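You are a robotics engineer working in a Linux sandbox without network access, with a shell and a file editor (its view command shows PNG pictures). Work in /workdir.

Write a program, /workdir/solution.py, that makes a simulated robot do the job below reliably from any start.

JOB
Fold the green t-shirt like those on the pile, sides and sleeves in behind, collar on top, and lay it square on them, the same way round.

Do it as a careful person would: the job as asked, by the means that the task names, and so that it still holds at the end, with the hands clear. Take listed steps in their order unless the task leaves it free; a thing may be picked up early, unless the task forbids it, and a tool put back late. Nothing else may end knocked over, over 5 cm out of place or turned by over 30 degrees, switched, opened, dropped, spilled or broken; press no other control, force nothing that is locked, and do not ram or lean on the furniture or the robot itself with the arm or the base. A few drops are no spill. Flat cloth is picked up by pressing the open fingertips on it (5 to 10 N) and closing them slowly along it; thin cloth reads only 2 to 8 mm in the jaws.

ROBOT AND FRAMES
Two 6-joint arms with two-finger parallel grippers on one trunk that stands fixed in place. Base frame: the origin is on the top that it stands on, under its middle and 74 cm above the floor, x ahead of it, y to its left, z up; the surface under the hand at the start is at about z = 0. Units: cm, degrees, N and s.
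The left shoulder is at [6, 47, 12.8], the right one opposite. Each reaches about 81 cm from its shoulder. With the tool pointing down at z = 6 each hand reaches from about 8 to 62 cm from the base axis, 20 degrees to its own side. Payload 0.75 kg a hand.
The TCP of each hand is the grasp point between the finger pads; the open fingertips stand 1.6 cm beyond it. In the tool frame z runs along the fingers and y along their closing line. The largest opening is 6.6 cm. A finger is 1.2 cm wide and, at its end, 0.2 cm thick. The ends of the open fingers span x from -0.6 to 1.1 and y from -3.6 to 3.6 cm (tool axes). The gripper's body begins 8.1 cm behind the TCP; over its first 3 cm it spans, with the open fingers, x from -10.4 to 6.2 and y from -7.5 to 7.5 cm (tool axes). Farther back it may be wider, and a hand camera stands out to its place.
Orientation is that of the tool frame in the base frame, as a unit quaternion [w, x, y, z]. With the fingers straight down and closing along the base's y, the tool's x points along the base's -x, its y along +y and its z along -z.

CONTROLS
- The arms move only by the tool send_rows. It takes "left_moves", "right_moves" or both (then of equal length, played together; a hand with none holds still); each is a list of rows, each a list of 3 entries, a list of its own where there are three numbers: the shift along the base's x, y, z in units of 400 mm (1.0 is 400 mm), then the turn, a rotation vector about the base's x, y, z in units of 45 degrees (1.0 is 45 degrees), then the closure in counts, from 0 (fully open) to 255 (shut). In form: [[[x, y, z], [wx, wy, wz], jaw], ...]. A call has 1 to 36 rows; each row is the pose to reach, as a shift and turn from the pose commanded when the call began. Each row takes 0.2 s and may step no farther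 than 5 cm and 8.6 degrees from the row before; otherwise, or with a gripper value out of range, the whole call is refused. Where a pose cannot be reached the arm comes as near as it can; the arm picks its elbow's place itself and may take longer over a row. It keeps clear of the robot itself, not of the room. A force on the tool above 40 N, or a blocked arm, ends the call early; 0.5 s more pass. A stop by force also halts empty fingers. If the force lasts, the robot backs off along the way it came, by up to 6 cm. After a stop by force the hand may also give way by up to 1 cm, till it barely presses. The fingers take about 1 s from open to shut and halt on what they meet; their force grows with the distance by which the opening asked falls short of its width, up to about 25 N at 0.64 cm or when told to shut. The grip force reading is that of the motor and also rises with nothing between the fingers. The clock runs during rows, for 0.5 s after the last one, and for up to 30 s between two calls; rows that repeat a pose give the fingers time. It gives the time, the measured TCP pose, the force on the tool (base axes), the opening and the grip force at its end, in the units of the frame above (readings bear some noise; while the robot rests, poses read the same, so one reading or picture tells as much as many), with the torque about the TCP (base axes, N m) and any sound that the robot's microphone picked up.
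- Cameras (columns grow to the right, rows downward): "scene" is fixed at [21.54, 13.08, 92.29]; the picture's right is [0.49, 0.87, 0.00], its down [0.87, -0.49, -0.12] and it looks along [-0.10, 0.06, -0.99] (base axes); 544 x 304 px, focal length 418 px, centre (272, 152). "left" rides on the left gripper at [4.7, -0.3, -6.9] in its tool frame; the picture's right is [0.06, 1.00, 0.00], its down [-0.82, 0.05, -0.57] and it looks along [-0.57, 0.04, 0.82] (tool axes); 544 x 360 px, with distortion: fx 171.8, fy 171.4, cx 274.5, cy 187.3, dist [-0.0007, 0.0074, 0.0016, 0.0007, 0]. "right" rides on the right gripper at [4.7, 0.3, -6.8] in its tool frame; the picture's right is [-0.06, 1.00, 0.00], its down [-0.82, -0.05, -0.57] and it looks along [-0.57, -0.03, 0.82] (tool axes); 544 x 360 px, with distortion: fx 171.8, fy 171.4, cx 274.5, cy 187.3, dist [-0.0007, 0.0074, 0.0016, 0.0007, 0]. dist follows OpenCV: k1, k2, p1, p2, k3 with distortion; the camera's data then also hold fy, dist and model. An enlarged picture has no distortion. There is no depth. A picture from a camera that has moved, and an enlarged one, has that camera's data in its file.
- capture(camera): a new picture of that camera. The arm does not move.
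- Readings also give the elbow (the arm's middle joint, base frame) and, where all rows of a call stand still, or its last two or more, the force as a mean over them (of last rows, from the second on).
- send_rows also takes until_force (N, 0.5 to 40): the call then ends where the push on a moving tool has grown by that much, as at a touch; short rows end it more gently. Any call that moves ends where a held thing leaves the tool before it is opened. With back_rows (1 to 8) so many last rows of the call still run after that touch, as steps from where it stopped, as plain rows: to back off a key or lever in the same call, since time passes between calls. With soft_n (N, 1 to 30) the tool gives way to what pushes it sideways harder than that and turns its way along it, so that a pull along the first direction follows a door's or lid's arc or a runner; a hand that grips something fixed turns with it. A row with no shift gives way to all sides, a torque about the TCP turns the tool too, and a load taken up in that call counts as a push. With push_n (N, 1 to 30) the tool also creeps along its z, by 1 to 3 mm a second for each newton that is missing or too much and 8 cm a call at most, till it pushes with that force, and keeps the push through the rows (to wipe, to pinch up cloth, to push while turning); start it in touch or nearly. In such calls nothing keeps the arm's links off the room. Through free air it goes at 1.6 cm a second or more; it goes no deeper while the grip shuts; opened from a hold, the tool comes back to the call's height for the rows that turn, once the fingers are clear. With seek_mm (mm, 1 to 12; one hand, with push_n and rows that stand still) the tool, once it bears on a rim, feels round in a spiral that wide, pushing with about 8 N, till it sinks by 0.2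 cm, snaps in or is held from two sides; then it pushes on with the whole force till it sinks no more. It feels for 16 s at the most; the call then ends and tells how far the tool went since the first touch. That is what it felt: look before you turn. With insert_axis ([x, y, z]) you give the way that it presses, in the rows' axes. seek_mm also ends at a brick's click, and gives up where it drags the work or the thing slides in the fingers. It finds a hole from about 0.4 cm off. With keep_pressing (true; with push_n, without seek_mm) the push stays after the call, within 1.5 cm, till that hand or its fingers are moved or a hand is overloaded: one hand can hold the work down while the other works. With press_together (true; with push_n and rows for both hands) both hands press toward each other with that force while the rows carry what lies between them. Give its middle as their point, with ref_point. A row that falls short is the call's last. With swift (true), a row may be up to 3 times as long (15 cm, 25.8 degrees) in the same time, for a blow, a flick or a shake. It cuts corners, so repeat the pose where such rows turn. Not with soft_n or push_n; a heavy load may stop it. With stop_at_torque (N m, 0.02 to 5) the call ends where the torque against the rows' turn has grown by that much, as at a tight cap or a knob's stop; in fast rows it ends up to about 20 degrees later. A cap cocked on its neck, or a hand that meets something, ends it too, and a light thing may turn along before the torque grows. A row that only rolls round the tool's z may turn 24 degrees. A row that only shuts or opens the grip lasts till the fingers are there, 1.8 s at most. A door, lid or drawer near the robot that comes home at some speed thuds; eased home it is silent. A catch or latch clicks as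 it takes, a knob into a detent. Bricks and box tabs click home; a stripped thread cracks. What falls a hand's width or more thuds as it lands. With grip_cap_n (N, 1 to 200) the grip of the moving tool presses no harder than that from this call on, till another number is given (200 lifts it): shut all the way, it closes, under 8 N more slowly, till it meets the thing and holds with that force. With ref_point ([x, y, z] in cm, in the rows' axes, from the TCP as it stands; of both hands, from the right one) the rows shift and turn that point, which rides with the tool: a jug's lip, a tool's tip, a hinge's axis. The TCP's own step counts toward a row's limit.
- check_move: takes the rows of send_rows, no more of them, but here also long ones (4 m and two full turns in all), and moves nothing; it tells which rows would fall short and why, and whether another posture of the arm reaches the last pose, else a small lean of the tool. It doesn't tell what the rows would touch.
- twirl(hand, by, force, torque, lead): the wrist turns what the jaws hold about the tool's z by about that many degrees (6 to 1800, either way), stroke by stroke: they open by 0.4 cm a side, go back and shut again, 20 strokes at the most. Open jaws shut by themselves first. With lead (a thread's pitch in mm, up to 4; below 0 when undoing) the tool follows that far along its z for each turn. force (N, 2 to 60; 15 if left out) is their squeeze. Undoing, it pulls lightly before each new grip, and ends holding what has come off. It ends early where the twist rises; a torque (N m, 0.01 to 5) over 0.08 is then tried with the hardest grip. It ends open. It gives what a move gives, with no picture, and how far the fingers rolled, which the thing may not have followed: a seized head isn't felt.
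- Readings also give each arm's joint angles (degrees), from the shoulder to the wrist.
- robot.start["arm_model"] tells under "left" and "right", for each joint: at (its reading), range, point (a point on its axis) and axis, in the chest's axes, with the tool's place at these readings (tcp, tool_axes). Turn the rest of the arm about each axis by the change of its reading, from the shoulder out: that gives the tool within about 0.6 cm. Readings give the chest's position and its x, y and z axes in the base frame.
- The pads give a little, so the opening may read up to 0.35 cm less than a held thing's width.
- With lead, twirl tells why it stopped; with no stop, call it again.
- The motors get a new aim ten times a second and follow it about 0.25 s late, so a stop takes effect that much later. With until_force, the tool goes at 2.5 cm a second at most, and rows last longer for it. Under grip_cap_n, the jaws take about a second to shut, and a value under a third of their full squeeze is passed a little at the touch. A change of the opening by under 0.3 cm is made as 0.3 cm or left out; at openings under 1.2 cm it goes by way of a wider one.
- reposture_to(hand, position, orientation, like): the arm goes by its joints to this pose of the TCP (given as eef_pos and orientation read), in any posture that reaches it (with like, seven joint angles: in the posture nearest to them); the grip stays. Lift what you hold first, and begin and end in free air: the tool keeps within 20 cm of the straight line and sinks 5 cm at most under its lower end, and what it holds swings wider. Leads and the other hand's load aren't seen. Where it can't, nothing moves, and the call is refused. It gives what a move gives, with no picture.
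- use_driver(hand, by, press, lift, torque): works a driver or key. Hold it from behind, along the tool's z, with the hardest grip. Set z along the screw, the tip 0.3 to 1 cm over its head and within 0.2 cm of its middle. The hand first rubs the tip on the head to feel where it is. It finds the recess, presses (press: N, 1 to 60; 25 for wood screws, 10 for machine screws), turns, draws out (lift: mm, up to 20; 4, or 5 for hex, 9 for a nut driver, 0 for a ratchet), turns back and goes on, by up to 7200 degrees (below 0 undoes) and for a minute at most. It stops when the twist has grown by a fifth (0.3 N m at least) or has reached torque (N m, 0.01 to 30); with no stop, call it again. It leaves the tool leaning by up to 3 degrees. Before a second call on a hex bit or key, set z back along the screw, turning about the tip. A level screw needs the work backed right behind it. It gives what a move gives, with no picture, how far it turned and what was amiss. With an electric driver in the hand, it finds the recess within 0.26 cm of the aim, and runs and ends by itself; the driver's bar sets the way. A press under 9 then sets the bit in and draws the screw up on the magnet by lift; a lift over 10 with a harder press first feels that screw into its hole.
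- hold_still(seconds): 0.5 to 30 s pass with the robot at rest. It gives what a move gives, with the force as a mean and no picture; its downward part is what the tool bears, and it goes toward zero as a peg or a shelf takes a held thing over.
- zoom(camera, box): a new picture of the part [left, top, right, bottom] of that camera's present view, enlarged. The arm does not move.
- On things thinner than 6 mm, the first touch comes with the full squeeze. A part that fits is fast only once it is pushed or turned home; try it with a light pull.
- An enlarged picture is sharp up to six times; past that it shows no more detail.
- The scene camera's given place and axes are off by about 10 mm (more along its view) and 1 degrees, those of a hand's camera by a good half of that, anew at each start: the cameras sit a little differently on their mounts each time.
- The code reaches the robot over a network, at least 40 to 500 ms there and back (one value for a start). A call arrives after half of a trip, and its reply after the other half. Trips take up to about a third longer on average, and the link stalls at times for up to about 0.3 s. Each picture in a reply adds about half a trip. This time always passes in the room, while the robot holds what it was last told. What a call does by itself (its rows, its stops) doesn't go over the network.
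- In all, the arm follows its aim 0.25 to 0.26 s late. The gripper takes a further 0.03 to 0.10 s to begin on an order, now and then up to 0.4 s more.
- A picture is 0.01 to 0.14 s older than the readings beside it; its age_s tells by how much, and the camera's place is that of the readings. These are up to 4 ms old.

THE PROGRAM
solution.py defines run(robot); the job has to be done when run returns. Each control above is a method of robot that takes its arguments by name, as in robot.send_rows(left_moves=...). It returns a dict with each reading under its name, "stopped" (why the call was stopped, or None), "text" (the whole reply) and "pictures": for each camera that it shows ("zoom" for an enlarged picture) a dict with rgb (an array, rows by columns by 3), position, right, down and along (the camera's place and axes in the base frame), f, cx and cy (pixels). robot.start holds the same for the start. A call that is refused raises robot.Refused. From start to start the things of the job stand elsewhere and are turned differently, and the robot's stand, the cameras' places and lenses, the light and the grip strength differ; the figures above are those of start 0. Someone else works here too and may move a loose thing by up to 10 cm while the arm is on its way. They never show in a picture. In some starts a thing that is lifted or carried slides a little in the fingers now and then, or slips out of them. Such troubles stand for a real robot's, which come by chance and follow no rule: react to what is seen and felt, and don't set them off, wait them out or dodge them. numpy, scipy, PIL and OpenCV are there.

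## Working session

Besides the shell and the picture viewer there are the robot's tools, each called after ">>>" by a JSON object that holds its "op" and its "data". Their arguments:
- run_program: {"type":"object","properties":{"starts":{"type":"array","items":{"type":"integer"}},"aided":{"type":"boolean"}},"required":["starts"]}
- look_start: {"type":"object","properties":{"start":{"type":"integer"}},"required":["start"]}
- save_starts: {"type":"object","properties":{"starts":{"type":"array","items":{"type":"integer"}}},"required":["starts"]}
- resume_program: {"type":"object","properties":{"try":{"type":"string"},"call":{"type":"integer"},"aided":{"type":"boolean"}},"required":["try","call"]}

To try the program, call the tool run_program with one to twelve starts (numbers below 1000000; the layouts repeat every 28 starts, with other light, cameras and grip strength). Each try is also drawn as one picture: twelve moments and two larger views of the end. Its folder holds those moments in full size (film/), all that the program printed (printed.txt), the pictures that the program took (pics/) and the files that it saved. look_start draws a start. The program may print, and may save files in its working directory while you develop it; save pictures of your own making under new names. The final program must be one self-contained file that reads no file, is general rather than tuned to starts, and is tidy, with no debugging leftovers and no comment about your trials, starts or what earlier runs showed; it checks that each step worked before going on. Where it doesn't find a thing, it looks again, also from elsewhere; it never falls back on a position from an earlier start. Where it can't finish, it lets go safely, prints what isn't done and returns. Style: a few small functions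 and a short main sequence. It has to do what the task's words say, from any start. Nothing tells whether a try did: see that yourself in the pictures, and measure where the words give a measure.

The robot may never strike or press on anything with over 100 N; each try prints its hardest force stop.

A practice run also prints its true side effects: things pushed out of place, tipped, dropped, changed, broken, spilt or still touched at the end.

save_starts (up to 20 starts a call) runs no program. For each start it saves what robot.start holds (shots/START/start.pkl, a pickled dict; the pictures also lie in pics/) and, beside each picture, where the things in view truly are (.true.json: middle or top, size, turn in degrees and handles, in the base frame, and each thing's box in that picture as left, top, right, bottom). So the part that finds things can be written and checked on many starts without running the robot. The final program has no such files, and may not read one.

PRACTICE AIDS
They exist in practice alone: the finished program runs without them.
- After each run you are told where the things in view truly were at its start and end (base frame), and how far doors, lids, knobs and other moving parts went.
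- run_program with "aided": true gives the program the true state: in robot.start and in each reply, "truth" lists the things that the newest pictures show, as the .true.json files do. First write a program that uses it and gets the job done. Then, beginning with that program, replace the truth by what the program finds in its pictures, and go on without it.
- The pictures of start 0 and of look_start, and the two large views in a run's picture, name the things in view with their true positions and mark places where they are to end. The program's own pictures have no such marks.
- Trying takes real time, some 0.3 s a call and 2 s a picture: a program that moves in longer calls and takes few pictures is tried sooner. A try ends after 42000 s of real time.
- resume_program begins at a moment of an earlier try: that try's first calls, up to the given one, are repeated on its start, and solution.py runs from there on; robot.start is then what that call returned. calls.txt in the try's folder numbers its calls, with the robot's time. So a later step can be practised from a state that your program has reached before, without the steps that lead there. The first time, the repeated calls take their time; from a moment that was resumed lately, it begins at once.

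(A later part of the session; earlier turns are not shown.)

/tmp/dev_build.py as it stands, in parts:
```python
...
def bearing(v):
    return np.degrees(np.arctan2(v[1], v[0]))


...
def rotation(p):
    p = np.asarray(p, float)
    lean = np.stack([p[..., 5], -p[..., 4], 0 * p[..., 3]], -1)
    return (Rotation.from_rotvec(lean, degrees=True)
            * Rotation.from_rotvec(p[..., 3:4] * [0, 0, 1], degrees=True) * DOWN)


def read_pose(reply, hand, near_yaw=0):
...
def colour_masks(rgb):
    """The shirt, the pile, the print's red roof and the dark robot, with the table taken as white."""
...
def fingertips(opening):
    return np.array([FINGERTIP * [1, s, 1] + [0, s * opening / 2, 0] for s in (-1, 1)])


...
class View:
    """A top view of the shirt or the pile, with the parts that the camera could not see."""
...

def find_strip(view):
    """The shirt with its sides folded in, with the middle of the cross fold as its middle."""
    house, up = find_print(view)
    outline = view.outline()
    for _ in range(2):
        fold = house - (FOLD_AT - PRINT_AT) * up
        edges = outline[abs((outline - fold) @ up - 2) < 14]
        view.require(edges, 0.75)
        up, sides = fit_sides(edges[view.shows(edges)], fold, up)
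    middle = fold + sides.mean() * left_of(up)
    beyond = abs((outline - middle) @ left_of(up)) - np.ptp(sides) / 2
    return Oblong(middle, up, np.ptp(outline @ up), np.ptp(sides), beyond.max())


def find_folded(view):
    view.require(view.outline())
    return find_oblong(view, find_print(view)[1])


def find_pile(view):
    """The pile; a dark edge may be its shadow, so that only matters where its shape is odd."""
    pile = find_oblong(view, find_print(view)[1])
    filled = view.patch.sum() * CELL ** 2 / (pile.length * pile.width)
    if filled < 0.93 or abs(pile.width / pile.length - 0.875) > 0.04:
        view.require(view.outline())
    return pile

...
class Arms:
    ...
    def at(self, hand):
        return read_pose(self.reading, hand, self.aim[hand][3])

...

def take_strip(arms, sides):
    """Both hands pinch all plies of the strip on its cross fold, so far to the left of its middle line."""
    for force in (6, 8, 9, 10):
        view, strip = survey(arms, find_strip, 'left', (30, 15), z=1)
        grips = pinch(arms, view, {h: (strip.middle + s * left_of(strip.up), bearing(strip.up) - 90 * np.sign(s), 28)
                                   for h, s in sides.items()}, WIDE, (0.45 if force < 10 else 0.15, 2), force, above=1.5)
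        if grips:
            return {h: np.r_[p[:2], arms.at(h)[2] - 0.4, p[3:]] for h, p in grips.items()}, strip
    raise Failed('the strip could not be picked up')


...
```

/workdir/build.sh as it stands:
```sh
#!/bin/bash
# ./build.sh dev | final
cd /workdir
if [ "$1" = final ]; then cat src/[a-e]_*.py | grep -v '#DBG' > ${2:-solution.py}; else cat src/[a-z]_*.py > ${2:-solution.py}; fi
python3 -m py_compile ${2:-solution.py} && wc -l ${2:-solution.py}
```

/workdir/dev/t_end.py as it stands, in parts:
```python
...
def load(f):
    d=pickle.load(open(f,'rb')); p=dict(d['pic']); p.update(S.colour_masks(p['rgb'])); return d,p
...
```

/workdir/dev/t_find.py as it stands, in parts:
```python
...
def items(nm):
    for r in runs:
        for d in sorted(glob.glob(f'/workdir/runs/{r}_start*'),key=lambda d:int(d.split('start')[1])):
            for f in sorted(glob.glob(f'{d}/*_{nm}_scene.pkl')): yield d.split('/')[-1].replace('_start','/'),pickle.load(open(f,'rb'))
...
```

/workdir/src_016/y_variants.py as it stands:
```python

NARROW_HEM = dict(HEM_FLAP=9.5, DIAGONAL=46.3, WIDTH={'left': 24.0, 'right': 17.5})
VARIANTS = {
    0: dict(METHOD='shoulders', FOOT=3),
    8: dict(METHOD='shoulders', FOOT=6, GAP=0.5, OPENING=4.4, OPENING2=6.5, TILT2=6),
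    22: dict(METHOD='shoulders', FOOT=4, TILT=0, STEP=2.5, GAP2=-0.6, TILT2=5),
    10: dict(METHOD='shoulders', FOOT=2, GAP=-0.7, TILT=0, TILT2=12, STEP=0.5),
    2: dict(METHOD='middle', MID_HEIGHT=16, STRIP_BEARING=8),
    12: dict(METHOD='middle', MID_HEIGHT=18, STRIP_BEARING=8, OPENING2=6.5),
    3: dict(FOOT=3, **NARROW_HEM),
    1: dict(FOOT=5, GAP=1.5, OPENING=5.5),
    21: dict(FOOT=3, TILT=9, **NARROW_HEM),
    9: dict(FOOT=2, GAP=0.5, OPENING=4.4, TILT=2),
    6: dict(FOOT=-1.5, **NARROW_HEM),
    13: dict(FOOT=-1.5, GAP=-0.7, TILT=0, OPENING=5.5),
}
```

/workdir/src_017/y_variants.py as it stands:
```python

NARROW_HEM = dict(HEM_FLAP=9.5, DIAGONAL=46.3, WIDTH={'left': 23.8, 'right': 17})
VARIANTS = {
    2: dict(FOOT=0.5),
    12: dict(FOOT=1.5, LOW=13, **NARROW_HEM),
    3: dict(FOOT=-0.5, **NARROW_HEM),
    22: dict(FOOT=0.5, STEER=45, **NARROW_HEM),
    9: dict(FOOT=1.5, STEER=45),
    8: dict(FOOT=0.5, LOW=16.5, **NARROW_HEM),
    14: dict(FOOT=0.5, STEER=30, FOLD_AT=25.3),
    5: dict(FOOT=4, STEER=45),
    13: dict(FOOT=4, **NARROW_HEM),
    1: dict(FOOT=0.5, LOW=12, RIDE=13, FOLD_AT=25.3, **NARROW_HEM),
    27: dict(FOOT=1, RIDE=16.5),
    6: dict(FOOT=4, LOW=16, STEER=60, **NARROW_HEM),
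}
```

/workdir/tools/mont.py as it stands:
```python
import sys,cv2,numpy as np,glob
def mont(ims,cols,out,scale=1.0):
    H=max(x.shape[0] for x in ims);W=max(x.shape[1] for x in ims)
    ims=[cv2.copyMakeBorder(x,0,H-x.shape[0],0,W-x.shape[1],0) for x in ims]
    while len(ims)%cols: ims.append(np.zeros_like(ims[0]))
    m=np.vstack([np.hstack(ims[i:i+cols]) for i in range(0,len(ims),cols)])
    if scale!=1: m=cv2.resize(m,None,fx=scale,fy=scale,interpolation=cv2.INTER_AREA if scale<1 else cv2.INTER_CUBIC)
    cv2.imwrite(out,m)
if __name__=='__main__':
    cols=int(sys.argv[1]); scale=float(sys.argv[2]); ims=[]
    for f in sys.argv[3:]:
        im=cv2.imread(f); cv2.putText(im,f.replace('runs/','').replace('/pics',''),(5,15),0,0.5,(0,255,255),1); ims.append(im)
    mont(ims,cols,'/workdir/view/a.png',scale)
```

```bash
cd /workdir; cat src/y_variants.py src/z_dbg.py; cat dev/dry.py; cat tools/key.sh
```

```text
ROUNDS, LAYS = 2, ''
TENSION = ((43, 2, 50, -62), (41, 15, 45, -70), (39.5, 28, 38, -80), (38, 39, 30, -85), (38, 50, 19, -90), (38, 59, 3.4, -90))
def lay(arms, kind):
    L = lambda *p: {'left': pose(p, p[2], *p[3:])}
    low = arms.aim['left'][2] < 10
    if kind == 'H' and low:
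        arms.move(L(36, 40, 24, -90), L(33, 20, 22, -60), L(26, 16, 12, -20), L(28, 24, 7, -20), L(26, 14, 39, -40))
    elif kind == 'S':
        view = View(arms.picture('scene'), 'shirt', .5, arms.scene_offsets); o = view.outline(); s = arms.at('left')[:2]
        tip = o[np.argmax(np.linalg.norm(o - s, axis=1) * (o[:, 0] < 39))]
        try:
            if pinch(arms, view, {'right': (tip + 3.5 * unit(s - tip), 30, 0)}, NARROW, (0.15, 2)):
                span = min(DIAGONAL + 2, np.linalg.norm(s - arms.at('right')[:2]))
                arms.move(both(40, 16.5, 26, span - 2), both(51.5, 35, 14, span - 1, 35), {'rows': 2},
                          both(42, 25.5, 16, span - 0.5, 10), both(30, 14.5, 20, span), both(18, 4, 26, span))
                release(arms, ['right']); park(arms, 'right'); snap(arms, 'scene', 'rough')
        except Failed as e:
            say('NOTE rough', e); arms.holding.discard('right'); park(arms, 'right')
        arms.move(L(26, 20, 39, -50))
    elif low:
        arms.move(L(38, 30, 40, -80))
    if kind == 'A':
        hang, path = L(35, -7, 61, -60), ((36.5, 6.5, 51, -70), (38, 27, 38.5, -80), (38, 47, 20.5, -90), (38, 59, 3.4, -90))
    elif kind == 'C':
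        hang, path = L(38, 3, 56, -105, 90, -105), ((38, 9, 49, -105, 75, -105), (38, 20, 43, -110, 45, -105), (38, 30, 37, -110, 15, -105)) + TENSION[3:]
    elif kind == 'D':
        hang, path = L(42, 4, 56, -5, 90, -5), ((41, 10, 49, -10, 75, -10), (40, 20, 43, -25, 45, -15), (39, 30, 37, -45, 15, -25), (38, 39, 30, -65)) + TENSION[4:]
    else:
        hang, path = L(44, -7, 56, -55), TENSION
    arms.move(hang, {'rows': 4})
    snap(arms, 'scene', 'hang' + kind)
    arms.move(*[dict(L(*p), step=11) if kind == 'E' else L(*p) for p in (path[1::2] if kind == 'E' else path)], swift=kind == 'E')
    snap(arms, 'scene', 'lay' + kind)
def prelude(arms):
    global LAYS
    kinds, LAYS = LAYS, ''
    for kind in kinds: lay(arms, kind)
    if kinds: globals()['LAID'] = True
def lay_in_line(arms, attempt):
    if not globals().pop('LAID', False): lay(arms, 'BHBCD'[attempt])
HI, LO = dict(RIDE=16, LOW=15), dict(RIDE=13, LOW=12.5)
VARIANTS = {
    0: dict(LAYS='BCDEH'), 7: dict(LAYS='BDHCE', **HI), 8: dict(LAYS='BECHD', **LO), 27: dict(LAYS='BHEDC'),
    35: dict(LAYS='CSD', **LO), 36: dict(LAYS='DSC', **HI), 28: dict(LAYS='ESB', **LO), 9: dict(LAYS='CDEBH', **HI),
    11: dict(LAYS='BEDC'), 10: dict(LAYS='EBCD', **LO), 14: dict(LAYS='DCHB', **HI), 25: dict(LAYS='BDCE'),
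}

# ---------------------------------------------------------------- development only
import os, pickle, time
STRAINS = []
def say(*a):
    with open('log.txt', 'a') as f: print(*a, file=f)
def snap(arms, camera, name):
    arms.robot.label = name; arms.robot.capture(camera=camera)
class Logged:
    def __init__(s, robot):
        s.r, s.start, s.Refused, s.n, s.t0, s.label, s.arms = robot, robot.start, robot.Refused, 0, time.time(), None, None
        s.reading = {k: v for k, v in robot.start.items() if k != 'pictures'}
    def note(s, what, o, t):
        s.n += 1; msg = f"#{s.n} {what} t={o.get('time')} real={time.time()-t:.0f}/{time.time()-s.t0:.0f}"
        if 'rows' in what:
            s.reading = {k: v for k, v in o.items() if k != 'pictures'}
            for h in s.last:
                at = read_pose(o, h, s.last[h][3])
                msg += f" | {h[0]} {s.last[h].round(1).tolist()} err={(at-s.last[h]).round(1).tolist()} F={o[h+'_wrist_force']} w={o[h+'_gripper_width']}"
        for l in o['text'].split('\n'):
            if any(k in l for k in ('out of reach', 'stopped', 'sound', 'heard', 'left the', 'slip', 'short', 'leant')): msg += '\n    !! ' + l
        g = [x for x in o.get('truth') or [] if 'green' in x['name']]
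        if g and 'rows' in what: g = g[0]; msg += f"\n      own={g.get('own_corners')} neck={g.get('neck')}"
        say(msg); return o
    def send_rows(s, **k):
        t = time.time(); n = len(k.get('left_moves') or k['right_moves']); return s.note(f'{stage()} rows={n}', s.r.send_rows(**k), t)
    def check_move(s, **k):
        t = time.time(); return s.note('check', s.r.check_move(**k), t)
    def capture(s, camera):
        t = time.time(); o = s.note('cap ' + camera, s.r.capture(camera=camera), t)
        name = s.label or stage(); s.label = None
        pickle.dump(dict(pic=o['pictures'][camera], truth=o.get('truth'), reading=s.reading, n=s.n), open(f'{s.n:03d}_{name}_{camera}.pkl', 'wb'))
        return o
    def __getattr__(s, k): return getattr(s.r, k)
def stage():
    import sys
    f = sys._getframe(); names = []
    while f: names.append(f.f_code.co_name); f = f.f_back
    names = [n for n in names if n not in ('stage', 'send_rows', 'capture', 'move', 'picture', 'run', '_run', '<module>', 'set_jaws') and n in globals()]
    return '.'.join(names[::-1][-2:]).replace('_', '') or 'run'
_moves = Arms.moves
def _logged_moves(self, rows):
    self.robot.last = rows[-1]; return _moves(self, rows)
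Arms.moves = _logged_moves
def start_id(robot):
    for i in range(30):
        s = pickle.load(open(f'/workdir/shots/{i}/start.pkl', 'rb'))
        if np.allclose(s['pictures']['scene']['position'], robot.start['pictures']['scene']['position'], atol=0.05): return i
_run = run
def run(robot):
    sid = int(os.getcwd().split('start')[-1]) if 'start' in os.getcwd() else start_id(robot)
    v = VARIANTS.get(sid, {}); globals().update(v); say('START', sid, v)
    try: _run(Logged(robot))
    except Exception:
        import traceback; say(traceback.format_exc()); raise
"""Dry run of the dev build against a kinematic stand-in."""
import sys,os,pickle,glob,json; sys.path.insert(0,'/workdir/dev')
import lib, numpy as np
from mock import Mock
os.makedirs('/tmp/dry',exist_ok=True); os.chdir('/tmp/dry'); os.system('rm -rf /tmp/dry/*')
G={'__name__':'sol'}; exec(open('/tmp/dev_build.py').read(),G)
def arr(p): return {k:(np.array(v,float) if k in('position','right','down','along') else v) for k,v in p.items()}
class M(Mock):
    def __init__(s,i,rec):
        super().__init__(i); s.rec=rec; s.w={h:6.6 for h in lib.HANDS}; s.i=i
    def reply(s,**k):
        o=super().reply(**k); o['stopped']=None
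        for h in lib.HANDS: o[h+'_gripper_width']=s.w[h]
        return o
    def send_rows(s,**k):
        for h in lib.HANDS:
            if k.get(h+'_moves'): s.w[h]=max(0.7,6.6*(1-k[h+'_moves'][-1][2]/255))
        json.dumps(k); return super().send_rows(**k)
    def check_move(s,**k): json.dumps(k); return s.reply()
    def capture(s,camera):
        s.t+=.4; f=sys._getframe(); names=[]; thing=None
        while f: names.append(f.f_code.co_name); thing=thing or f.f_locals.get('thing'); f=f.f_back
        p=s.start['pictures'][camera]
        for fn,nm in(('take_hem','line'),('take_shoulder','diag'),('lay_on_pile','strip'),('fold_on_pile','strip'),('fold_by_shoulders','strip'),('fold_by_middle','strip')):
            if camera=='scene' and fn in names and thing=='shirt': p=pickle.load(open(glob.glob(f'/workdir/runs/{s.rec}/*_{nm}_scene.pkl')[0],'rb'))['pic']
        return s.reply(pictures={camera:arr(p)})
G['mount_error']=lambda *a:np.zeros(3)
G['register']=lambda view,picture,expected,search:(np.zeros(2),1.0)
_fs=G['fold_sides']; last={}
def fs(arms,cells):
    _fs(arms,cells); up=G['heading'](G['STRIP_BEARING']); ac=G['left_of'](up); clear=(cells@ac).max()+3
    c=np.array([G['STRIP_X'],max(G['STRIP_Y'],(clear-G['STRIP_X']*ac[0])/ac[1])]); last['s']=G['Oblong'](c+21.5*up+10.5*ac,up,47,21,0)
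G['fold_sides']=fs; G['find_folded']=lambda v:last['s']
def fc(v):
    o=last['s']; f=sys._getframe(); names=[]
    while f: names.append(f.f_code.co_name); f=f.f_back
    if 'lay_on_pile' in names: o=o._replace(middle=o.middle-10*o.up,length=23.5)
    return o,{h:o.middle+(o.length/2-1.5)*o.up+k*8.2*G['left_of'](o.up) for h,k in(('left',1),('right',-1))}
G['find_corners']=fc; G0=dict(G)
import time
G['View'].require=lambda *a:None
for i in map(int,sys.argv[1].split(',')):
    G.update(G0); G.update(eval(sys.argv[2]) if len(sys.argv)>2 else {}); t=time.process_time(); os.makedirs(f'/tmp/dry/start{i}',exist_ok=True); os.chdir(f'/tmp/dry/start{i}')
    m=M(i,'009_start2'); G['run'](m); print(i,'sim time',round(m.t),'cpu',round(time.process_time()-t,1)); sys.stdout.flush(); os.system('grep -E "^(DROPS|FAILED)" log.txt')
    W={}
    for v,st,row,ch in G['STRAINS']:
        if v>W.get(st,[0.5])[0]: W[st]=(round(v,1),{h[0]:p.round().astype(int).tolist() for h,p in row.items()})
    for st in W: print('    ',st,*W[st])
    G['STRAINS'].clear()
#!/bin/bash
# key.sh run starts...
r=$1; shift
for s in "$@"; do echo "== $s"; grep -E '^(START|GRASP|STRIP|PILE|DROPS|FAILED|RESULT|NOTE)|!! (stopped|the .* leant|.*out of reach)' /workdir/runs/${r}_start$s/log.txt | sed -E 's/np.float64//g; s/array//g; s/([0-9]\.[0-9][0-9])[0-9]+/\1/g; s/ +/ /g' | cut -c1-200; done
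```

```bash
cd /workdir; cat dev/mock.py; ls runs | tail -14; ls runs/017_start14 | head -80
```

```text
"""Kinematic stand-in for the robot: checks row limits and reach only."""
import sys,pickle,json,os,copy; sys.path.insert(0,'/workdir/dev'); sys.path.insert(0,'/workdir')
from lib import *
class Mock:
    class Refused(Exception): pass
    def __init__(s,i,truths=None):
        s.start=pickle.load(open(f'/workdir/shots/{i}/start.pkl','rb'))
        s.start['truth']=json.load(open(f'/workdir/shots/{i}/pics/000_scene.true.json'))['things']
        s.st=dict(s.start); s.p={h:np.array(s.start[h+'_eef_pos']) for h in HANDS}; s.q={h:quat(s.start[h+'_orientation']) for h in HANDS}; s.t=0; s.truths=truths; s.k=0
    def reply(s,**k):
        o=dict(s.st); o['text']=''; o['time']=round(s.t,1)
        for h in HANDS:
            o[h+'_eef_pos']=s.p[h].tolist(); x,y,z,w=s.q[h].as_quat(); o[h+'_orientation']=[w,x,y,z]
        o['truth']=s.st['truth']; o.update(k); return o
    def send_rows(s,left_moves=None,right_moves=None,swift=False,until_force=None,**k):
        for h,m in(('left',left_moves),('right',right_moves)):
            if m is None: continue
            assert 1<=len(m)<=36; p0,q0=s.p[h],s.q[h]
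            for d,w,j in m:
                p=p0+np.array(d)*40; q=R.from_rotvec(np.array(w)*45,degrees=True)*q0; f=3 if swift else 1
                assert np.linalg.norm(p-s.p[h])<=5*f and np.degrees((q*s.q[h].inv()).magnitude())<=8.6*f and 0<=j<=255
                s.p[h],s.q[h]=p,q; J=joints(h,p,q)
                if J is None or J['pitch']>126 or J['sh']>70 or abs(J['twist'])>175: print('UNREACH',h,np.round(p),J)
        s.t+=0.2*len(left_moves or right_moves)+0.7
        return s.reply()
    def capture(s,camera):
        s.t+=.4
        if camera=='scene' and s.truths and s.k<len(s.truths):
            t=copy.deepcopy(s.st['truth']); t[0].update(s.truths[s.k]); s.st['truth']=t; s.k+=1
        return s.reply(pictures=s.start['pictures'])
    def zoom(s,camera,box): s.t+=.4; return s.reply(pictures={'zoom':s.start['pictures'][camera]})
016_start8
016_start9
017_start1
017_start12
017_start13
017_start14
017_start2
017_start22
017_start27
017_start3
017_start5
017_start6
017_start8
017_start9
002_run_left.pkl
003_run_right.pkl
004_survey_scene.pkl
006_takesleeve.survey_scene.pkl
008_takesleeve.survey_left.pkl
011_pinch.lineup_left.pkl
014_pinch.lineup_left.pkl
020_takehem.survey_scene.pkl
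023_pinch.lineup_right.pkl
026_pinch.lineup_right.pkl
033_takeshoulder.survey_scene.pkl
036_pinch.lineup_left.pkl
039_pinch.lineup_left.pkl
043_sidehang_scene.pkl
049_layonpile.survey_scene.pkl
051_layonpile.survey_left.pkl
053_layonpile.survey_left.pkl
055_layonpile.survey_left.pkl
056_failed_scene.pkl
calls.txt
film
film.png
log.txt
pics
printed.txt
solution.py
```

```bash
cd /workdir; cat > dev/dry.py <<'EOF'
"""Dry run of the dev build against a kinematic stand-in: dry.py starts [overrides] ; pictures come from run 017."""
import sys,os,pickle,glob,json,time; sys.path.insert(0,'/workdir/dev')
import lib, numpy as np
from mock import Mock
os.makedirs('/tmp/dry',exist_ok=True); os.chdir('/tmp/dry'); os.system('rm -rf /tmp/dry/*')
def arr(p): return {k:(np.array(v,float) if k in('position','right','down','along') else v) for k,v in p.items()}
def stack():
    f=sys._getframe(); names=[]; thing=None
    while f: names.append(f.f_code.co_name); thing=thing or f.f_locals.get('thing'); f=f.f_back
    return names,thing
class M(Mock):
    def __init__(s,i,rec):
        super().__init__(i%28); s.rec=rec; s.w={h:6.6 for h in lib.HANDS}; s.i=i; s.rows=0; s.calls=0
    def reply(s,**k):
        o=super().reply(**k); o['stopped']=None
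        for h in lib.HANDS: o[h+'_gripper_width']=s.w[h]
        return o
    def send_rows(s,**k):
        for h in lib.HANDS:
            if k.get(h+'_moves'): s.w[h]=max(0.65 if 'take_strip' in stack()[0] else 0.4,6.6*(1-k[h+'_moves'][-1][2]/255))
        s.rows+=len(k.get('left_moves') or k['right_moves']); s.calls+=1
        json.dumps(k); return super().send_rows(**k)
    def check_move(s,**k): json.dumps(k); return s.reply()
    def capture(s,camera):
        s.t+=.4; names,thing=stack(); p=s.start['pictures'][camera]
        for fn,nm in(('take_hem','takehem.survey'),('take_shoulder','takeshoulder.survey'),('lay',"takehem.survey")):
            if camera=='scene' and fn in names: p=pickle.load(open(sorted(glob.glob(f'/workdir/runs/{s.rec}/*_{nm}_scene.pkl'))[-1],'rb'))['pic']
        return s.reply(pictures={camera:arr(p)})
for i in map(int,sys.argv[1].split(',')):
    G={'__name__':'sol'}; exec(open('/tmp/dev_build.py').read(),G)
    G['mount_error']=lambda *a:np.zeros(3)
    G['register']=lambda view,picture,expected,search:(np.zeros(2),1.0)
    G['View'].require=lambda *a:None
    _fs=G['fold_sides']; last={}
    def fs(arms,cells):
        _fs(arms,cells); up=G['heading'](G['STRIP_BEARING']); ac=G['left_of'](up); clear=(cells@ac).max()+3
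        c=np.array([G['STRIP_X'],max(G['STRIP_Y'],(clear-G['STRIP_X']*ac[0])/ac[1])]); last['s']=G['Oblong'](c+20.5*up+10.5*ac,up,47,21,0)
    G['fold_sides']=fs; G['find_strip']=lambda v:last['s']
    if len(sys.argv)>2: G['VARIANTS']={i:eval(sys.argv[2])}
    t=time.process_time(); os.makedirs(f'/tmp/dry/start{i}',exist_ok=True); os.chdir(f'/tmp/dry/start{i}')
    m=M(i,'017_start2'); G['run'](m); print(i,'sim time',round(m.t),'rows',m.rows,'calls',m.calls,'cpu',round(time.process_time()-t,1)); sys.stdout.flush(); os.system('grep -E "^(DROPS|FAILED|NOTE)" log.txt')
    W={}
    for v,st,row,ch in G['STRAINS']:
        if v>W.get(st,[0.5])[0]: W[st]=(round(v,1),{h[0]:p.round().astype(int).tolist() for h,p in row.items()})
    for st in W: print('    ',st,*W[st])
EOF
./build.sh dev /tmp/dev_build.py; python3 dev/dry.py 0,7,35,25 2>&1 | tail -60
```

```text
997 /tmp/dev_build.py
0 sim time 193 rows 682 calls 59 cpu 3.5
NOTE span 36.8
DROPS {'left': [11.6, -13.3, 5.1, -117.4, -19.2, -32.8], 'right': [7.3, -29.2, 5.1, 64.6, -21.2, 5.8]} {'left': 8.2, 'right': np.float64(-8.2)} 0.0
7 sim time 193 rows 683 calls 59 cpu 3.5
NOTE span 36.8
DROPS {'left': [14.7, -15.4, 5.1, -127.1, -24.5, -29.1], 'right': [7.7, -30.3, 5.1, 54.9, -19.9, 9.3]} {'left': 8.2, 'right': np.float64(-8.2)} 0.0
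35 sim time 181 rows 621 calls 60 cpu 3.8
NOTE span 36.8
DROPS {'left': [14.7, -15.4, 5.1, -127.1, -24.5, -29.1], 'right': [7.7, -30.3, 5.1, 54.9, -19.9, 9.3]} {'left': 8.2, 'right': np.float64(-8.2)} 0.0
25 sim time 177 rows 621 calls 55 cpu 3.5
NOTE span 36.8
DROPS {'left': [-1.1, -15.3, 5.1, -106.2, -23.5, -31.4], 'right': [-2.4, -31.7, 5.1, 75.6, -21.9, 1.7]} {'left': 8.2, 'right': np.float64(-8.2)} 0.01
     layonpile.carry 0.9 {'l': [-9, -16, 5, -118, -45, -12], 'r': [-10, -29, 6, 77, -9, 27]}
```

```bash
cd /workdir; cat dev/t_width.py | head -40; cat dev/t_hem.py
```

```text
import sys,pickle,glob,cv2,numpy as np,importlib.util
spec=importlib.util.spec_from_file_location('s','/tmp/dev_build.py'); S=importlib.util.module_from_spec(spec); spec.loader.exec_module(S)
for r in sys.argv[1:]:
    fs=[f for f in sorted(glob.glob(r+'/*survey_scene.pkl')) if any(k in f for k in('layonpile','fold','strip')) ]
    if not fs: continue
    d=pickle.load(open(fs[0],'rb')); p=dict(d['pic']); p.update(S.colour_masks(p['rgb']))
    v=S.View(p,'shirt',1)
    try: o=S.find_folded(v)
    except S.Failed as e: print(r,e); continue
    house,up=S.find_print(v); c=S.GRID[v.patch]-o.middle; a,b=c@o.up,c@S.left_of(o.up)
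    e=[(b[abs(a-s)<.5].max()+.12,b[abs(a-s)<.5].min()-.12) for s in (o.length/2-5,o.length/2-12,0,-o.length/2+8,-o.length/2+2.5)]
    out=v.outline()-o.middle; oa,ob=out@o.up,out@S.left_of(o.up); hb=(house-o.middle)@S.left_of(o.up)
    pts=[ob[m][np.argmax(oa[m]-0.3*abs(abs(ob[m]-hb)-5.7))] for m in ((ob>hb+2)&(ob<hb+9),(ob<hb-2)&(ob>hb-9))]
    print(r[5:].ljust(12),'len',round(o.length,1),'widths',[round(x-y,1) for x,y in e],'neck pts',np.round(pts,1),'neck off',round(np.mean(pts)-np.mean(e[0]),1),'A,B side',round(e[0][0]-np.mean(pts),1),round(np.mean(pts)-e[0][1],1),'house',round(hb,1),round((house-o.middle)@o.up-o.length/2,1),'turn',round(S.wrap(S.bearing(up)-S.bearing(o.up))),'out',round(o.sticks_out,1))
import sys,pickle,glob,cv2,numpy as np,importlib.util
sys.path.insert(0,'/workdir/tools')
from mont import mont
spec=importlib.util.spec_from_file_location('s','/tmp/dev_build.py'); S=importlib.util.module_from_spec(spec); spec.loader.exec_module(S)
ims=[]
for f in sys.argv[3:]:
    d=pickle.load(open(f,'rb')); p=dict(d['pic']); p.update(S.colour_masks(p['rgb']))
    if 'scene' not in f:
        h=f.split('_')[-1][:-4]; at=S.read_pose(d['reading'],h); p['tips']=at[:3]+S.rotation(at).apply(S.fingertips(d['reading'][h+'_gripper_width']))
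    v=S.View(p); L=S.read_pose(d['reading'],'left')[:2]
    g=[x for x in d['truth'] or [] if 'green' in x['name']]
    oc=np.array(g[0]['own_corners']) if g else None
    S.find_hem.last=None
    try: r=S.find_hem(v,L); res='ok'
    except S.Failed as e: r=None; res=str(e)[-8:]
    top=np.dstack([v.layer_rgb(c) if 0 else cv2.remap(p['rgb'][...,c].astype(np.float32),*(np.clip(q,-9,1e4).astype(np.float32) for q in v.pixels),cv2.INTER_CUBIC) for c in (2,1,0)])
    top=np.clip(top*1.4,0,255).astype(np.uint8); top=np.ascontiguousarray(top)
    px=lambda q: tuple(int(round(c)) for c in ((np.array(q[:2])-S.ORIGIN)/S.CELL)[::-1])
    if oc is not None:
        for q,c in zip(oc,[(255,0,0),(0,0,255),(0,255,255),(255,0,255)]): cv2.circle(top,px(q),3,c,-1)
    if r: cv2.line(top,px(r[0]),px(r[0]+9*r[1]),(255,255,255),1)
    top=top[::-1,::-1][20:200,30:280]; top=cv2.resize(np.ascontiguousarray(top),None,fx=1.2,fy=1.2)
    name=f.split('runs/')[-1].replace('_start','/').split('_')[0]
    cv2.putText(top,name+' '+res,(4,14),0,.45,(0,0,255),1); ims.append(top)
    print(name,res,None if S.find_hem.last is None else np.round(S.find_hem.last,1).tolist(), None if oc is None else ('B',oc[1].tolist(),'len',round(np.linalg.norm(oc[1][:2]-L),1),'A',oc[0].tolist(),'slB',oc[2].tolist()))
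mont(ims,int(sys.argv[2]),sys.argv[1])
```

```bash
cd /workdir; cat > dev/t_strip.py <<'EOF'
import sys,pickle,glob,cv2,numpy as np,importlib.util
spec=importlib.util.spec_from_file_location('s','/tmp/dev_build.py'); S=importlib.util.module_from_spec(spec); spec.loader.exec_module(S)
for f in sys.argv[1:]:
    d=pickle.load(open(f,'rb')); p=dict(d['pic']); p.update(S.colour_masks(p['rgb']))
    if 'scene' not in f:
        h=f.split('_')[-1][:-4]; at=S.read_pose(d['reading'],h); p['tips']=at[:3]+S.rotation(at).apply(S.fingertips(d['reading'][h+'_gripper_width']))
    name=f.split('runs/')[-1].replace('_start','/').split('_')[0]+f[-9:-4]
    g=[x for x in d['truth'] or [] if 'green' in x['name']]
    out=name.ljust(18)
    try:
        o=S.find_strip(S.View(p,'shirt',1)); out+=f' mid {o.middle.round(1)} up {S.bearing(o.up):.0f} len {o.length:.1f} w {o.width:.1f} out {o.sticks_out:.1f}'
        try: q=S.find_folded(S.View(p,'shirt',1)); out+=f' | from collar {(q.middle-o.middle)@o.up+q.length/2:.1f}'
        except S.Failed: pass
        if g and g[0].get('neck'): out+=f" | neck-mid {np.linalg.norm(np.array(g[0]['neck'][:2])-o.middle):.1f}"
    except S.Failed as e: out+=' '+type(e).__name__+' '+str(e)
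    try:
        o=S.find_pile(S.View(p,'pile',3.5)); out+=f'  PILE {o.middle.round(1)} {S.bearing(o.up):.0f} {o.length:.1f}x{o.width:.1f}'
    except S.Failed as e: out+='  PILE '+type(e).__name__
    print(out)
EOF
python3 dev/t_strip.py $(for r in runs/017_* runs/016_*; do ls $r/*layonpile.survey_scene.pkl $r/*fold*survey_scene.pkl 2>/dev/null | head -1; done) runs/017_start14/05[135]*.pkl
```

```text
017/1/049scene     mid [26.7 14.3] up 9 len 47.0 w 18.8 out 1.0 | from collar 24.1 | neck-mid 26.3  PILE [  5.6 -25.5] 16 23.7x20.7
017/12/047scene    mid [28.4 17.1] up 9 len 47.4 w 19.1 out 1.1 | from collar 24.7 | neck-mid 24.5  PILE [ 19.1 -19.2] 17 23.4x20.4
017/13/047scene    mid [30.7 16.9] up 9 len 49.0 w 20.6 out 1.5 | from collar 25.2 | neck-mid 22.7  PILE [ 11.9 -21.2] 10 24.2x21.5
017/14/049scene    mid [28.2 14.2] up 6 len 47.5 w 20.7 out 0.4 | neck-mid 25.8  PILE [ 19.9 -16.7] -29 23.4x20.5
017/2/047scene     mid [26.1 13.4] up 8 len 47.3 w 19.9 out 0.9 | from collar 24.7 | neck-mid 25.6  PILE [ 12.7 -22.9] 11 23.6x20.5
017/22/047scene    mid [28.2 14.2] up 8 len 47.4 w 20.1 out 1.1 | from collar 24.8 | neck-mid 25.2  PILE [  3.9 -24.5] 1 23.8x21.0
017/3/047scene     mid [30.3 14.8] up 8 len 47.8 w 19.3 out 0.6 | from collar 24.8 | neck-mid 23.2  PILE [ 14.6 -25.1] 1 23.3x20.8
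017/5/047scene     mid [32.  14.3] up 7 len 49.0 w 20.5 out 0.8 | from collar 24.9 | neck-mid 21.7  PILE [ 18.7 -23.1] 30 24.3x21.2
017/6/047scene     mid [29.6 13.6] up 9 len 47.5 w 19.4 out 1.2 | from collar 24.7 | neck-mid 23.3  PILE [ 17.6 -25.5] -15 23.8x20.8
017/9/047scene     mid [30.9 11.9] up 10 len 48.2 w 20.8 out 1.5 | from collar 24.7 | neck-mid 23.4  PILE [ 11.5 -24.1] -20 23.7x20.8
016/1/061scene     mid [26.2 13.6] up 4 len 46.9 w 19.6 out 1.3 | from collar 24.5 | neck-mid 26.8  PILE [  5.6 -25.5] 16 23.8x20.7
016/10/047scene    mid [28.5 15.6] up 3 len 47.5 w 19.2 out 0.3 | from collar 24.2 | neck-mid 24.8  PILE [21.6 -8.4] 4 23.2x20.7
016/12/047scene    mid [27. 19.] up 11 len 47.1 w 20.0 out 1.7 | from collar 24.4 | neck-mid 24.4  PILE [ 19.1 -19.2] 17 23.4x20.4
016/13/047scene    mid [30.2 16.4] up 4 len 49.3 w 21.0 out 0.4 | from collar 25.0 | neck-mid 22.6  PILE [ 11.9 -21.2] 10 24.2x21.5
016/2/047scene     mid [25.4 15.3] up 10 len 47.1 w 19.7 out 1.0 | from collar 24.7 | neck-mid 25.6  PILE [ 12.7 -22.9] 11 23.6x20.5
016/21/047scene    mid [27.2 13.9] up 5 len 47.4 w 19.3 out 1.4 | from collar 24.5 | neck-mid 25.3  PILE [ 21.3 -23.1] -14 23.5x20.7
016/22/047scene    mid [28.  14.7] up 2 len 48.3 w 20.7 out 0.6 | from collar 25.2 | neck-mid 26.3  PILE [  3.9 -24.5] 1 23.8x21.0
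016/3/047scene     mid [30.  14.3] up 5 len 47.6 w 19.5 out 1.4 | from collar 24.5 | neck-mid 23.0  PILE [ 14.7 -25. ] 1 23.3x20.5
016/6/047scene     mid [29.7 12.9] up 4 len 47.6 w 19.7 out 1.1 | from collar 24.7 | neck-mid 23.0  PILE [ 17.6 -25.5] -15 23.8x20.8
016/8/049scene     mid [28.9 15.7] up 4 len 48.0 w 21.7 out 0.6 | from collar 25.0 | neck-mid 24.3  PILE Hidden
016/9/047scene     mid [31.  11.5] up 6 len 48.3 w 20.4 out 1.1 | from collar 24.5 | neck-mid 22.9  PILE [ 11.5 -24.1] -20 23.7x20.8
017/14/051_left    mid [29.4 14. ] up 8 len 41.0 w 20.3 out 0.4 | neck-mid 24.7  PILE Hidden
017/14/053_left    mid [29.1 14.4] up 8 len 45.3 w 20.1 out 0.6 | neck-mid 24.8  PILE Hidden
017/14/055_left    Hidden the shirt is partly hidden  PILE Hidden
```

```bash
cd /workdir; ./build.sh dev; cp -r src src_018
```

```text
997 solution.py
```

>>> {"op": "run_program", "data": {"starts": [0,7,8,27,35,36,28,9,11,10,14,25], "aided": true}}

```text
start 0: the program ran to its end; ended at 263 s after 113 calls; force stops 0; side effects: none; picture: runs/018_start0/film.png
truly, at the start (base frame, cm): green t-shirt middle [20.1, 0.1, 2.6], its own corners (two of the hem, then the upper outer ends) [[20.4, -5.9, 0.6], [16.9, -1.8, 0.2], [23.6, -0.1, 0.1], [6.3, 4.9, 0.7]], the middle of its top edge [17.9, 5.2, 0.2], 20% lying open; folded yellow t-shirt middle [13.8, -23.4, 3.1], turned -106.0 degrees; folded red t-shirt middle [14.5, -24.6, 1.0], turned -108.0 degrees
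truly, at the end (base frame, cm): green t-shirt middle [12.6, -24.3, 5.2], its own corners (two of the hem, then the upper outer ends) [[22.8, -24.8, 5.1], [19.7, -33.3, 5.4], [20.2, -27.3, 5.0], [17.7, -29.2, 4.7]], the middle of its top edge [24.1, -29.1, 4.3], 30% lying open; folded yellow t-shirt middle [13.8, -23.4, 3.1], turned -105.0 degrees; folded red t-shirt middle [14.6, -24.7, 1.0], turned -108.0 degrees

start 7: the program ran to its end; ended at 249 s after 125 calls; force stops 0; side effects: none; picture: runs/018_start7/film.png
truly, at the start (base frame, cm): green t-shirt middle [21.0, 11.6, 2.6], its own corners (two of the hem, then the upper outer ends) [[20.9, 5.6, 0.6], [17.7, 9.9, 0.2], [24.5, 11.2, 0.1], [7.6, 17.4, 0.7]], the middle of its top edge [19.1, 16.8, 0.2], 20% lying open; folded yellow t-shirt middle [14.2, -24.4, 3.1], turned -115.0 degrees; folded red t-shirt middle [14.7, -25.0, 1.0], turned -118.0 degrees
truly, at the end (base frame, cm): green t-shirt middle [12.5, -24.2, 5.3], its own corners (two of the hem, then the upper outer ends) [[23.8, -24.1, 4.9], [19.2, -34.1, 5.2], [20.1, -28.7, 5.0], [17.1, -29.3, 5.7]], the middle of its top edge [23.6, -28.4, 4.3], 30% lying open; folded yellow t-shirt middle [14.2, -24.5, 3.1], turned -113.0 degrees; folded red t-shirt middle [14.9, -25.2, 1.0], turned -116.0 degrees

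start 8: the program ran to its end; ended at 315 s after 176 calls; force stops 0; side effects: none; picture: runs/018_start8/film.png
truly, at the start (base frame, cm): green t-shirt middle [23.6, 18.2, 2.6], its own corners (two of the hem, then the upper outer ends) [[24.8, 12.4, 0.6], [20.7, 15.8, 0.2], [27.0, 18.6, 0.1], [9.2, 20.8, 0.7]], the middle of its top edge [20.5, 22.9, 0.2], 20% lying open; folded yellow t-shirt middle [20.5, -24.1, 3.1], turned -93.0 degrees; folded red t-shirt middle [21.4, -25.3, 1.0], turned -96.0 degrees
truly, at the end (base frame, cm): green t-shirt middle [38.6, 36.5, 1.7], its own corners (two of the hem, then the upper outer ends) [[33.3, 35.9, 0.5], [36.7, 19.1, 0.2], [46.0, 21.8, 0.1], [35.2, 61.3, 0.1]], the middle of its top edge [41.8, 44.1, 0.3], 39% lying open; folded yellow t-shirt middle [20.5, -24.1, 3.1], turned -93.0 degrees; folded red t-shirt middle [21.4, -25.3, 1.0], turned -96.0 degrees
Laying the shirt out again: the hem does not lie flat
Beginning anew: the shirt is not spread out
Laying the shirt out again: the hem does not lie flat
Laying the shirt out again: the hem does not lie flat
Laying the shirt out again: the hem does not lie flat
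Laying the shirt out again: the hem does not lie flat
Beginning anew: the hem could not be picked up
Not done: the sides of the shirt are not folded in

start 27: the program ran to its end; ended at 335 s after 172 calls; force stops 0; side effects: none; picture: runs/018_start27/film.png
truly, at the start (base frame, cm): green t-shirt middle [12.5, 18.4, 2.6], its own corners (two of the hem, then the upper outer ends) [[12.4, 12.4, 0.6], [9.2, 16.7, 0.2], [16.0, 18.0, 0.1], [-0.9, 24.2, 0.7]], the middle of its top edge [10.6, 23.6, 0.2], 20% lying open; folded yellow t-shirt middle [22.2, -13.9, 3.1], turned -70.0 degrees; folded red t-shirt middle [23.5, -13.8, 1.0], turned -72.0 degrees
truly, at the end (base frame, cm): green t-shirt middle [21.6, -15.6, 5.1], its own corners (two of the hem, then the upper outer ends) [[29.8, -7.8, 5.0], [32.8, -23.5, 1.6], [29.0, -12.6, 4.7], [27.7, -16.3, 4.7]], the middle of its top edge [33.4, -10.9, 4.3], 31% lying open; folded yellow t-shirt middle [22.2, -13.9, 3.1], turned -70.0 degrees; folded red t-shirt middle [23.5, -13.8, 1.0], turned -72.0 degrees
Laying the shirt out again: the hem does not lie flat
Laying the shirt out again: the hem does not lie flat
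Beginning anew: the hem could not be picked up

start 35: the program ran to its end; ended at 267 s after 115 calls; force stops 0; side effects: none; picture: runs/018_start35/film.png
truly, at the start (base frame, cm): green t-shirt middle [21.0, 11.6, 2.6], its own corners (two of the hem, then the upper outer ends) [[20.9, 5.6, 0.6], [17.7, 9.9, 0.2], [24.5, 11.2, 0.1], [7.6, 17.4, 0.7]], the middle of its top edge [19.1, 16.8, 0.2], 20% lying open; folded yellow t-shirt middle [14.2, -24.4, 3.1], turned -115.0 degrees; folded red t-shirt middle [14.7, -25.0, 1.0], turned -118.0 degrees
truly, at the end (base frame, cm): green t-shirt middle [23.0, 5.3, 1.2], its own corners (two of the hem, then the upper outer ends) [[29.9, 4.6, 0.2], [21.4, -10.2, 0.2], [40.9, -8.9, 0.8], [11.3, 26.8, 0.1]], the middle of its top edge [32.7, 18.7, 0.8], 50% lying open; folded yellow t-shirt middle [14.2, -24.4, 3.1], turned -115.0 degrees; folded red t-shirt middle [14.7, -25.0, 1.0], turned -118.0 degrees
Beginning anew: the shoulder does not lie flat
Laying the shirt out again: the hem does not lie flat
Laying the shirt out again: the hem does not lie flat
Beginning anew: the shirt is not spread out
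Not done: the sides of the shirt are not folded in

start 36: the program ran to its end; ended at 250 s after 134 calls; force stops 0; side effects: none; picture: runs/018_start36/film.png
truly, at the start (base frame, cm): green t-shirt middle [23.6, 18.2, 2.6], its own corners (two of the hem, then the upper outer ends) [[24.8, 12.4, 0.6], [20.7, 15.8, 0.2], [27.0, 18.6, 0.1], [9.2, 20.8, 0.7]], the middle of its top edge [20.5, 22.9, 0.2], 20% lying open; folded yellow t-shirt middle [20.5, -24.1, 3.1], turned -93.0 degrees; folded red t-shirt middle [21.4, -25.3, 1.0], turned -96.0 degrees
truly, at the end (base frame, cm): green t-shirt middle [18.7, -25.8, 5.2], its own corners (two of the hem, then the upper outer ends) [[29.6, -21.0, 5.4], [26.7, -35.7, 4.8], [26.7, -29.1, 4.8], [24.8, -28.0, 4.6]], the middle of its top edge [30.1, -27.7, 3.1], 30% lying open; folded red t-shirt middle [21.4, -25.3, 1.0], turned -96.0 degrees; folded yellow t-shirt middle [17.8, -24.2, 3.1], turned -101.0 degrees
Laying the shirt out again: the hem does not lie flat

start 28: the program ran to its end; ended at 221 s after 115 calls; force stops 0; side effects: none; picture: runs/018_start28/film.png
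truly, at the start (base frame, cm): green t-shirt middle [20.1, 0.1, 2.6], its own corners (two of the hem, then the upper outer ends) [[20.4, -5.9, 0.6], [16.9, -1.8, 0.2], [23.6, -0.1, 0.1], [6.3, 4.9, 0.7]], the middle of its top edge [17.9, 5.2, 0.2], 20% lying open; folded yellow t-shirt middle [13.8, -23.4, 3.1], turned -106.0 degrees; folded red t-shirt middle [14.5, -24.6, 1.0], turned -108.0 degrees
truly, at the end (base frame, cm): green t-shirt middle [39.1, 31.7, 1.3], its own corners (two of the hem, then the upper outer ends) [[38.3, 27.1, 0.2], [33.3, 12.8, 0.2], [44.2, 13.1, 0.1], [37.3, 60.9, 1.1]], the middle of its top edge [44.0, 39.0, 0.2], 39% lying open; folded yellow t-shirt middle [13.8, -23.4, 3.1], turned -106.0 degrees; folded red t-shirt middle [14.5, -24.6, 1.0], turned -108.0 degrees
Beginning anew: the shirt is not spread out
Laying the shirt out again: the hem does not lie flat
Laying the shirt out again: the hem does not lie flat
Laying the shirt out again: the hem does not lie flat
Laying the shirt out again: the hem does not lie flat
Beginning anew: the hem could not be picked up
Not done: the sides of the shirt are not folded in

start 9: the program ran to its end; ended at 280 s after 141 calls; force stops 0; side effects: none; picture: runs/018_start9/film.png
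truly, at the start (base frame, cm): green t-shirt middle [15.3, 11.5, 2.6], its own corners (two of the hem, then the upper outer ends) [[15.1, 5.5, 0.6], [12.0, 9.9, 0.2], [18.8, 11.0, 0.1], [2.0, 17.4, 0.7]], the middle of its top edge [13.5, 16.7, 0.2], 21% lying open; folded yellow t-shirt middle [11.1, -21.7, 3.1], turned -109.0 degrees
truly, at the end (base frame, cm): green t-shirt middle [9.5, -22.3, 5.3], its own corners (two of the hem, then the upper outer ends) [[18.7, -23.0, 5.3], [15.6, -32.3, 4.9], [17.0, -29.2, 4.4], [13.1, -28.2, 6.1]], the middle of its top edge [22.1, -25.9, 4.3], 31% lying open; folded yellow t-shirt middle [11.0, -21.7, 3.1], turned -109.0 degrees; folded red t-shirt middle [11.7, -22.7, 1.0], turned -112.0 degrees

start 11: the program ran to its end; ended at 189 s after 101 calls; force stops 0; side effects: none; picture: runs/018_start11/film.png
truly, at the start (base frame, cm): green t-shirt middle [18.7, 7.8, 2.6], its own corners (two of the hem, then the upper outer ends) [[19.4, 1.9, 0.6], [15.6, 5.7, 0.2], [22.2, 7.9, 0.1], [4.6, 11.7, 0.7]], the middle of its top edge [16.1, 12.7, 0.2], 20% lying open; folded yellow t-shirt middle [24.3, -25.6, 3.1], turned -74.0 degrees; folded red t-shirt middle [25.7, -25.4, 1.0], turned -77.0 degrees
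truly, at the end (base frame, cm): green t-shirt middle [23.9, -27.2, 5.2], its own corners (two of the hem, then the upper outer ends) [[32.3, -20.8, 4.9], [34.1, -31.7, 5.4], [32.2, -26.7, 4.8], [30.4, -28.8, 4.7]], the middle of its top edge [36.0, -23.9, 4.3], 30% lying open; folded yellow t-shirt middle [24.5, -25.5, 3.1], turned -74.0 degrees; folded red t-shirt middle [25.8, -25.3, 1.0], turned -76.0 degrees

start 10: the program ran to its end; ended at 200 s after 101 calls; force stops 0; side effects: none; picture: runs/018_start10/film.png
truly, at the start (base frame, cm): green t-shirt middle [22.9, 14.1, 2.6], its own corners (two of the hem, then the upper outer ends) [[25.9, 8.9, 0.6], [20.9, 10.9, 0.2], [26.1, 15.5, 0.1], [8.5, 12.0, 0.7]], the middle of its top edge [18.6, 17.6, 0.2], 20% lying open
truly, at the end (base frame, cm): green t-shirt middle [21.5, -11.1, 5.2], its own corners (two of the hem, then the upper outer ends) [[31.6, -7.4, 5.3], [32.2, -14.7, 5.7], [29.0, -11.3, 5.7], [26.9, -16.1, 6.0]], the middle of its top edge [33.9, -13.1, 4.8], 29% lying open; folded yellow t-shirt middle [22.5, -10.2, 3.1], turned -88.0 degrees; folded red t-shirt middle [23.3, -10.8, 1.0], turned -92.0 degrees

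start 14: the program ran to its end; ended at 210 s after 120 calls; force stops 0; side effects: none; picture: runs/018_start14/film.png
truly, at the start (base frame, cm): green t-shirt middle [23.1, 14.1, 2.6], its own corners (two of the hem, then the upper outer ends) [[23.2, 8.2, 0.6], [19.8, 12.4, 0.2], [26.6, 13.8, 0.1], [9.5, 19.4, 0.7]], the middle of its top edge [21.0, 19.3, 0.2], 20% lying open; folded yellow t-shirt middle [21.9, -15.9, 3.1], turned -119.0 degrees; folded red t-shirt middle [22.4, -16.6, 1.0], turned -122.0 degrees
truly, at the end (base frame, cm): green t-shirt middle [20.0, -14.4, 5.2], its own corners (two of the hem, then the upper outer ends) [[32.4, -10.8, 4.0], [23.0, -23.6, 4.9], [27.8, -18.1, 4.4], [25.2, -18.6, 4.8]], the middle of its top edge [32.0, -20.1, 4.3], 32% lying open; folded yellow t-shirt middle [21.9, -16.7, 3.1], turned -127.0 degrees; folded red t-shirt middle [22.4, -16.8, 1.0], turned -123.0 degrees

start 25: the program ran to its end; ended at 236 s after 149 calls; force stops 0; side effects: none; picture: runs/018_start25/film.png
truly, at the start (base frame, cm): green t-shirt middle [13.8, 14.1, 2.6], its own corners (two of the hem, then the upper outer ends) [[17.2, 9.3, 0.6], [12.1, 10.8, 0.2], [16.8, 15.8, 0.1], [-0.4, 10.8, 0.7]], the middle of its top edge [9.1, 17.2, 0.2], 21% lying open
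truly, at the end (base frame, cm): green t-shirt middle [20.4, 2.0, 1.4], its own corners (two of the hem, then the upper outer ends) [[30.6, -0.8, 0.3], [11.4, -9.7, 0.2], [39.0, -12.2, 0.7], [14.9, 16.5, 0.1]], the middle of its top edge [30.9, 15.1, 0.2], 46% lying open
Laying the shirt out again: the hem does not lie flat
Laying the shirt out again: the hem does not lie flat
Laying the shirt out again: the hem does not lie flat
Beginning anew: the hem could not be picked up
Beginning anew: the shirt is not spread out
Not done: the sides of the shirt are not folded in
```

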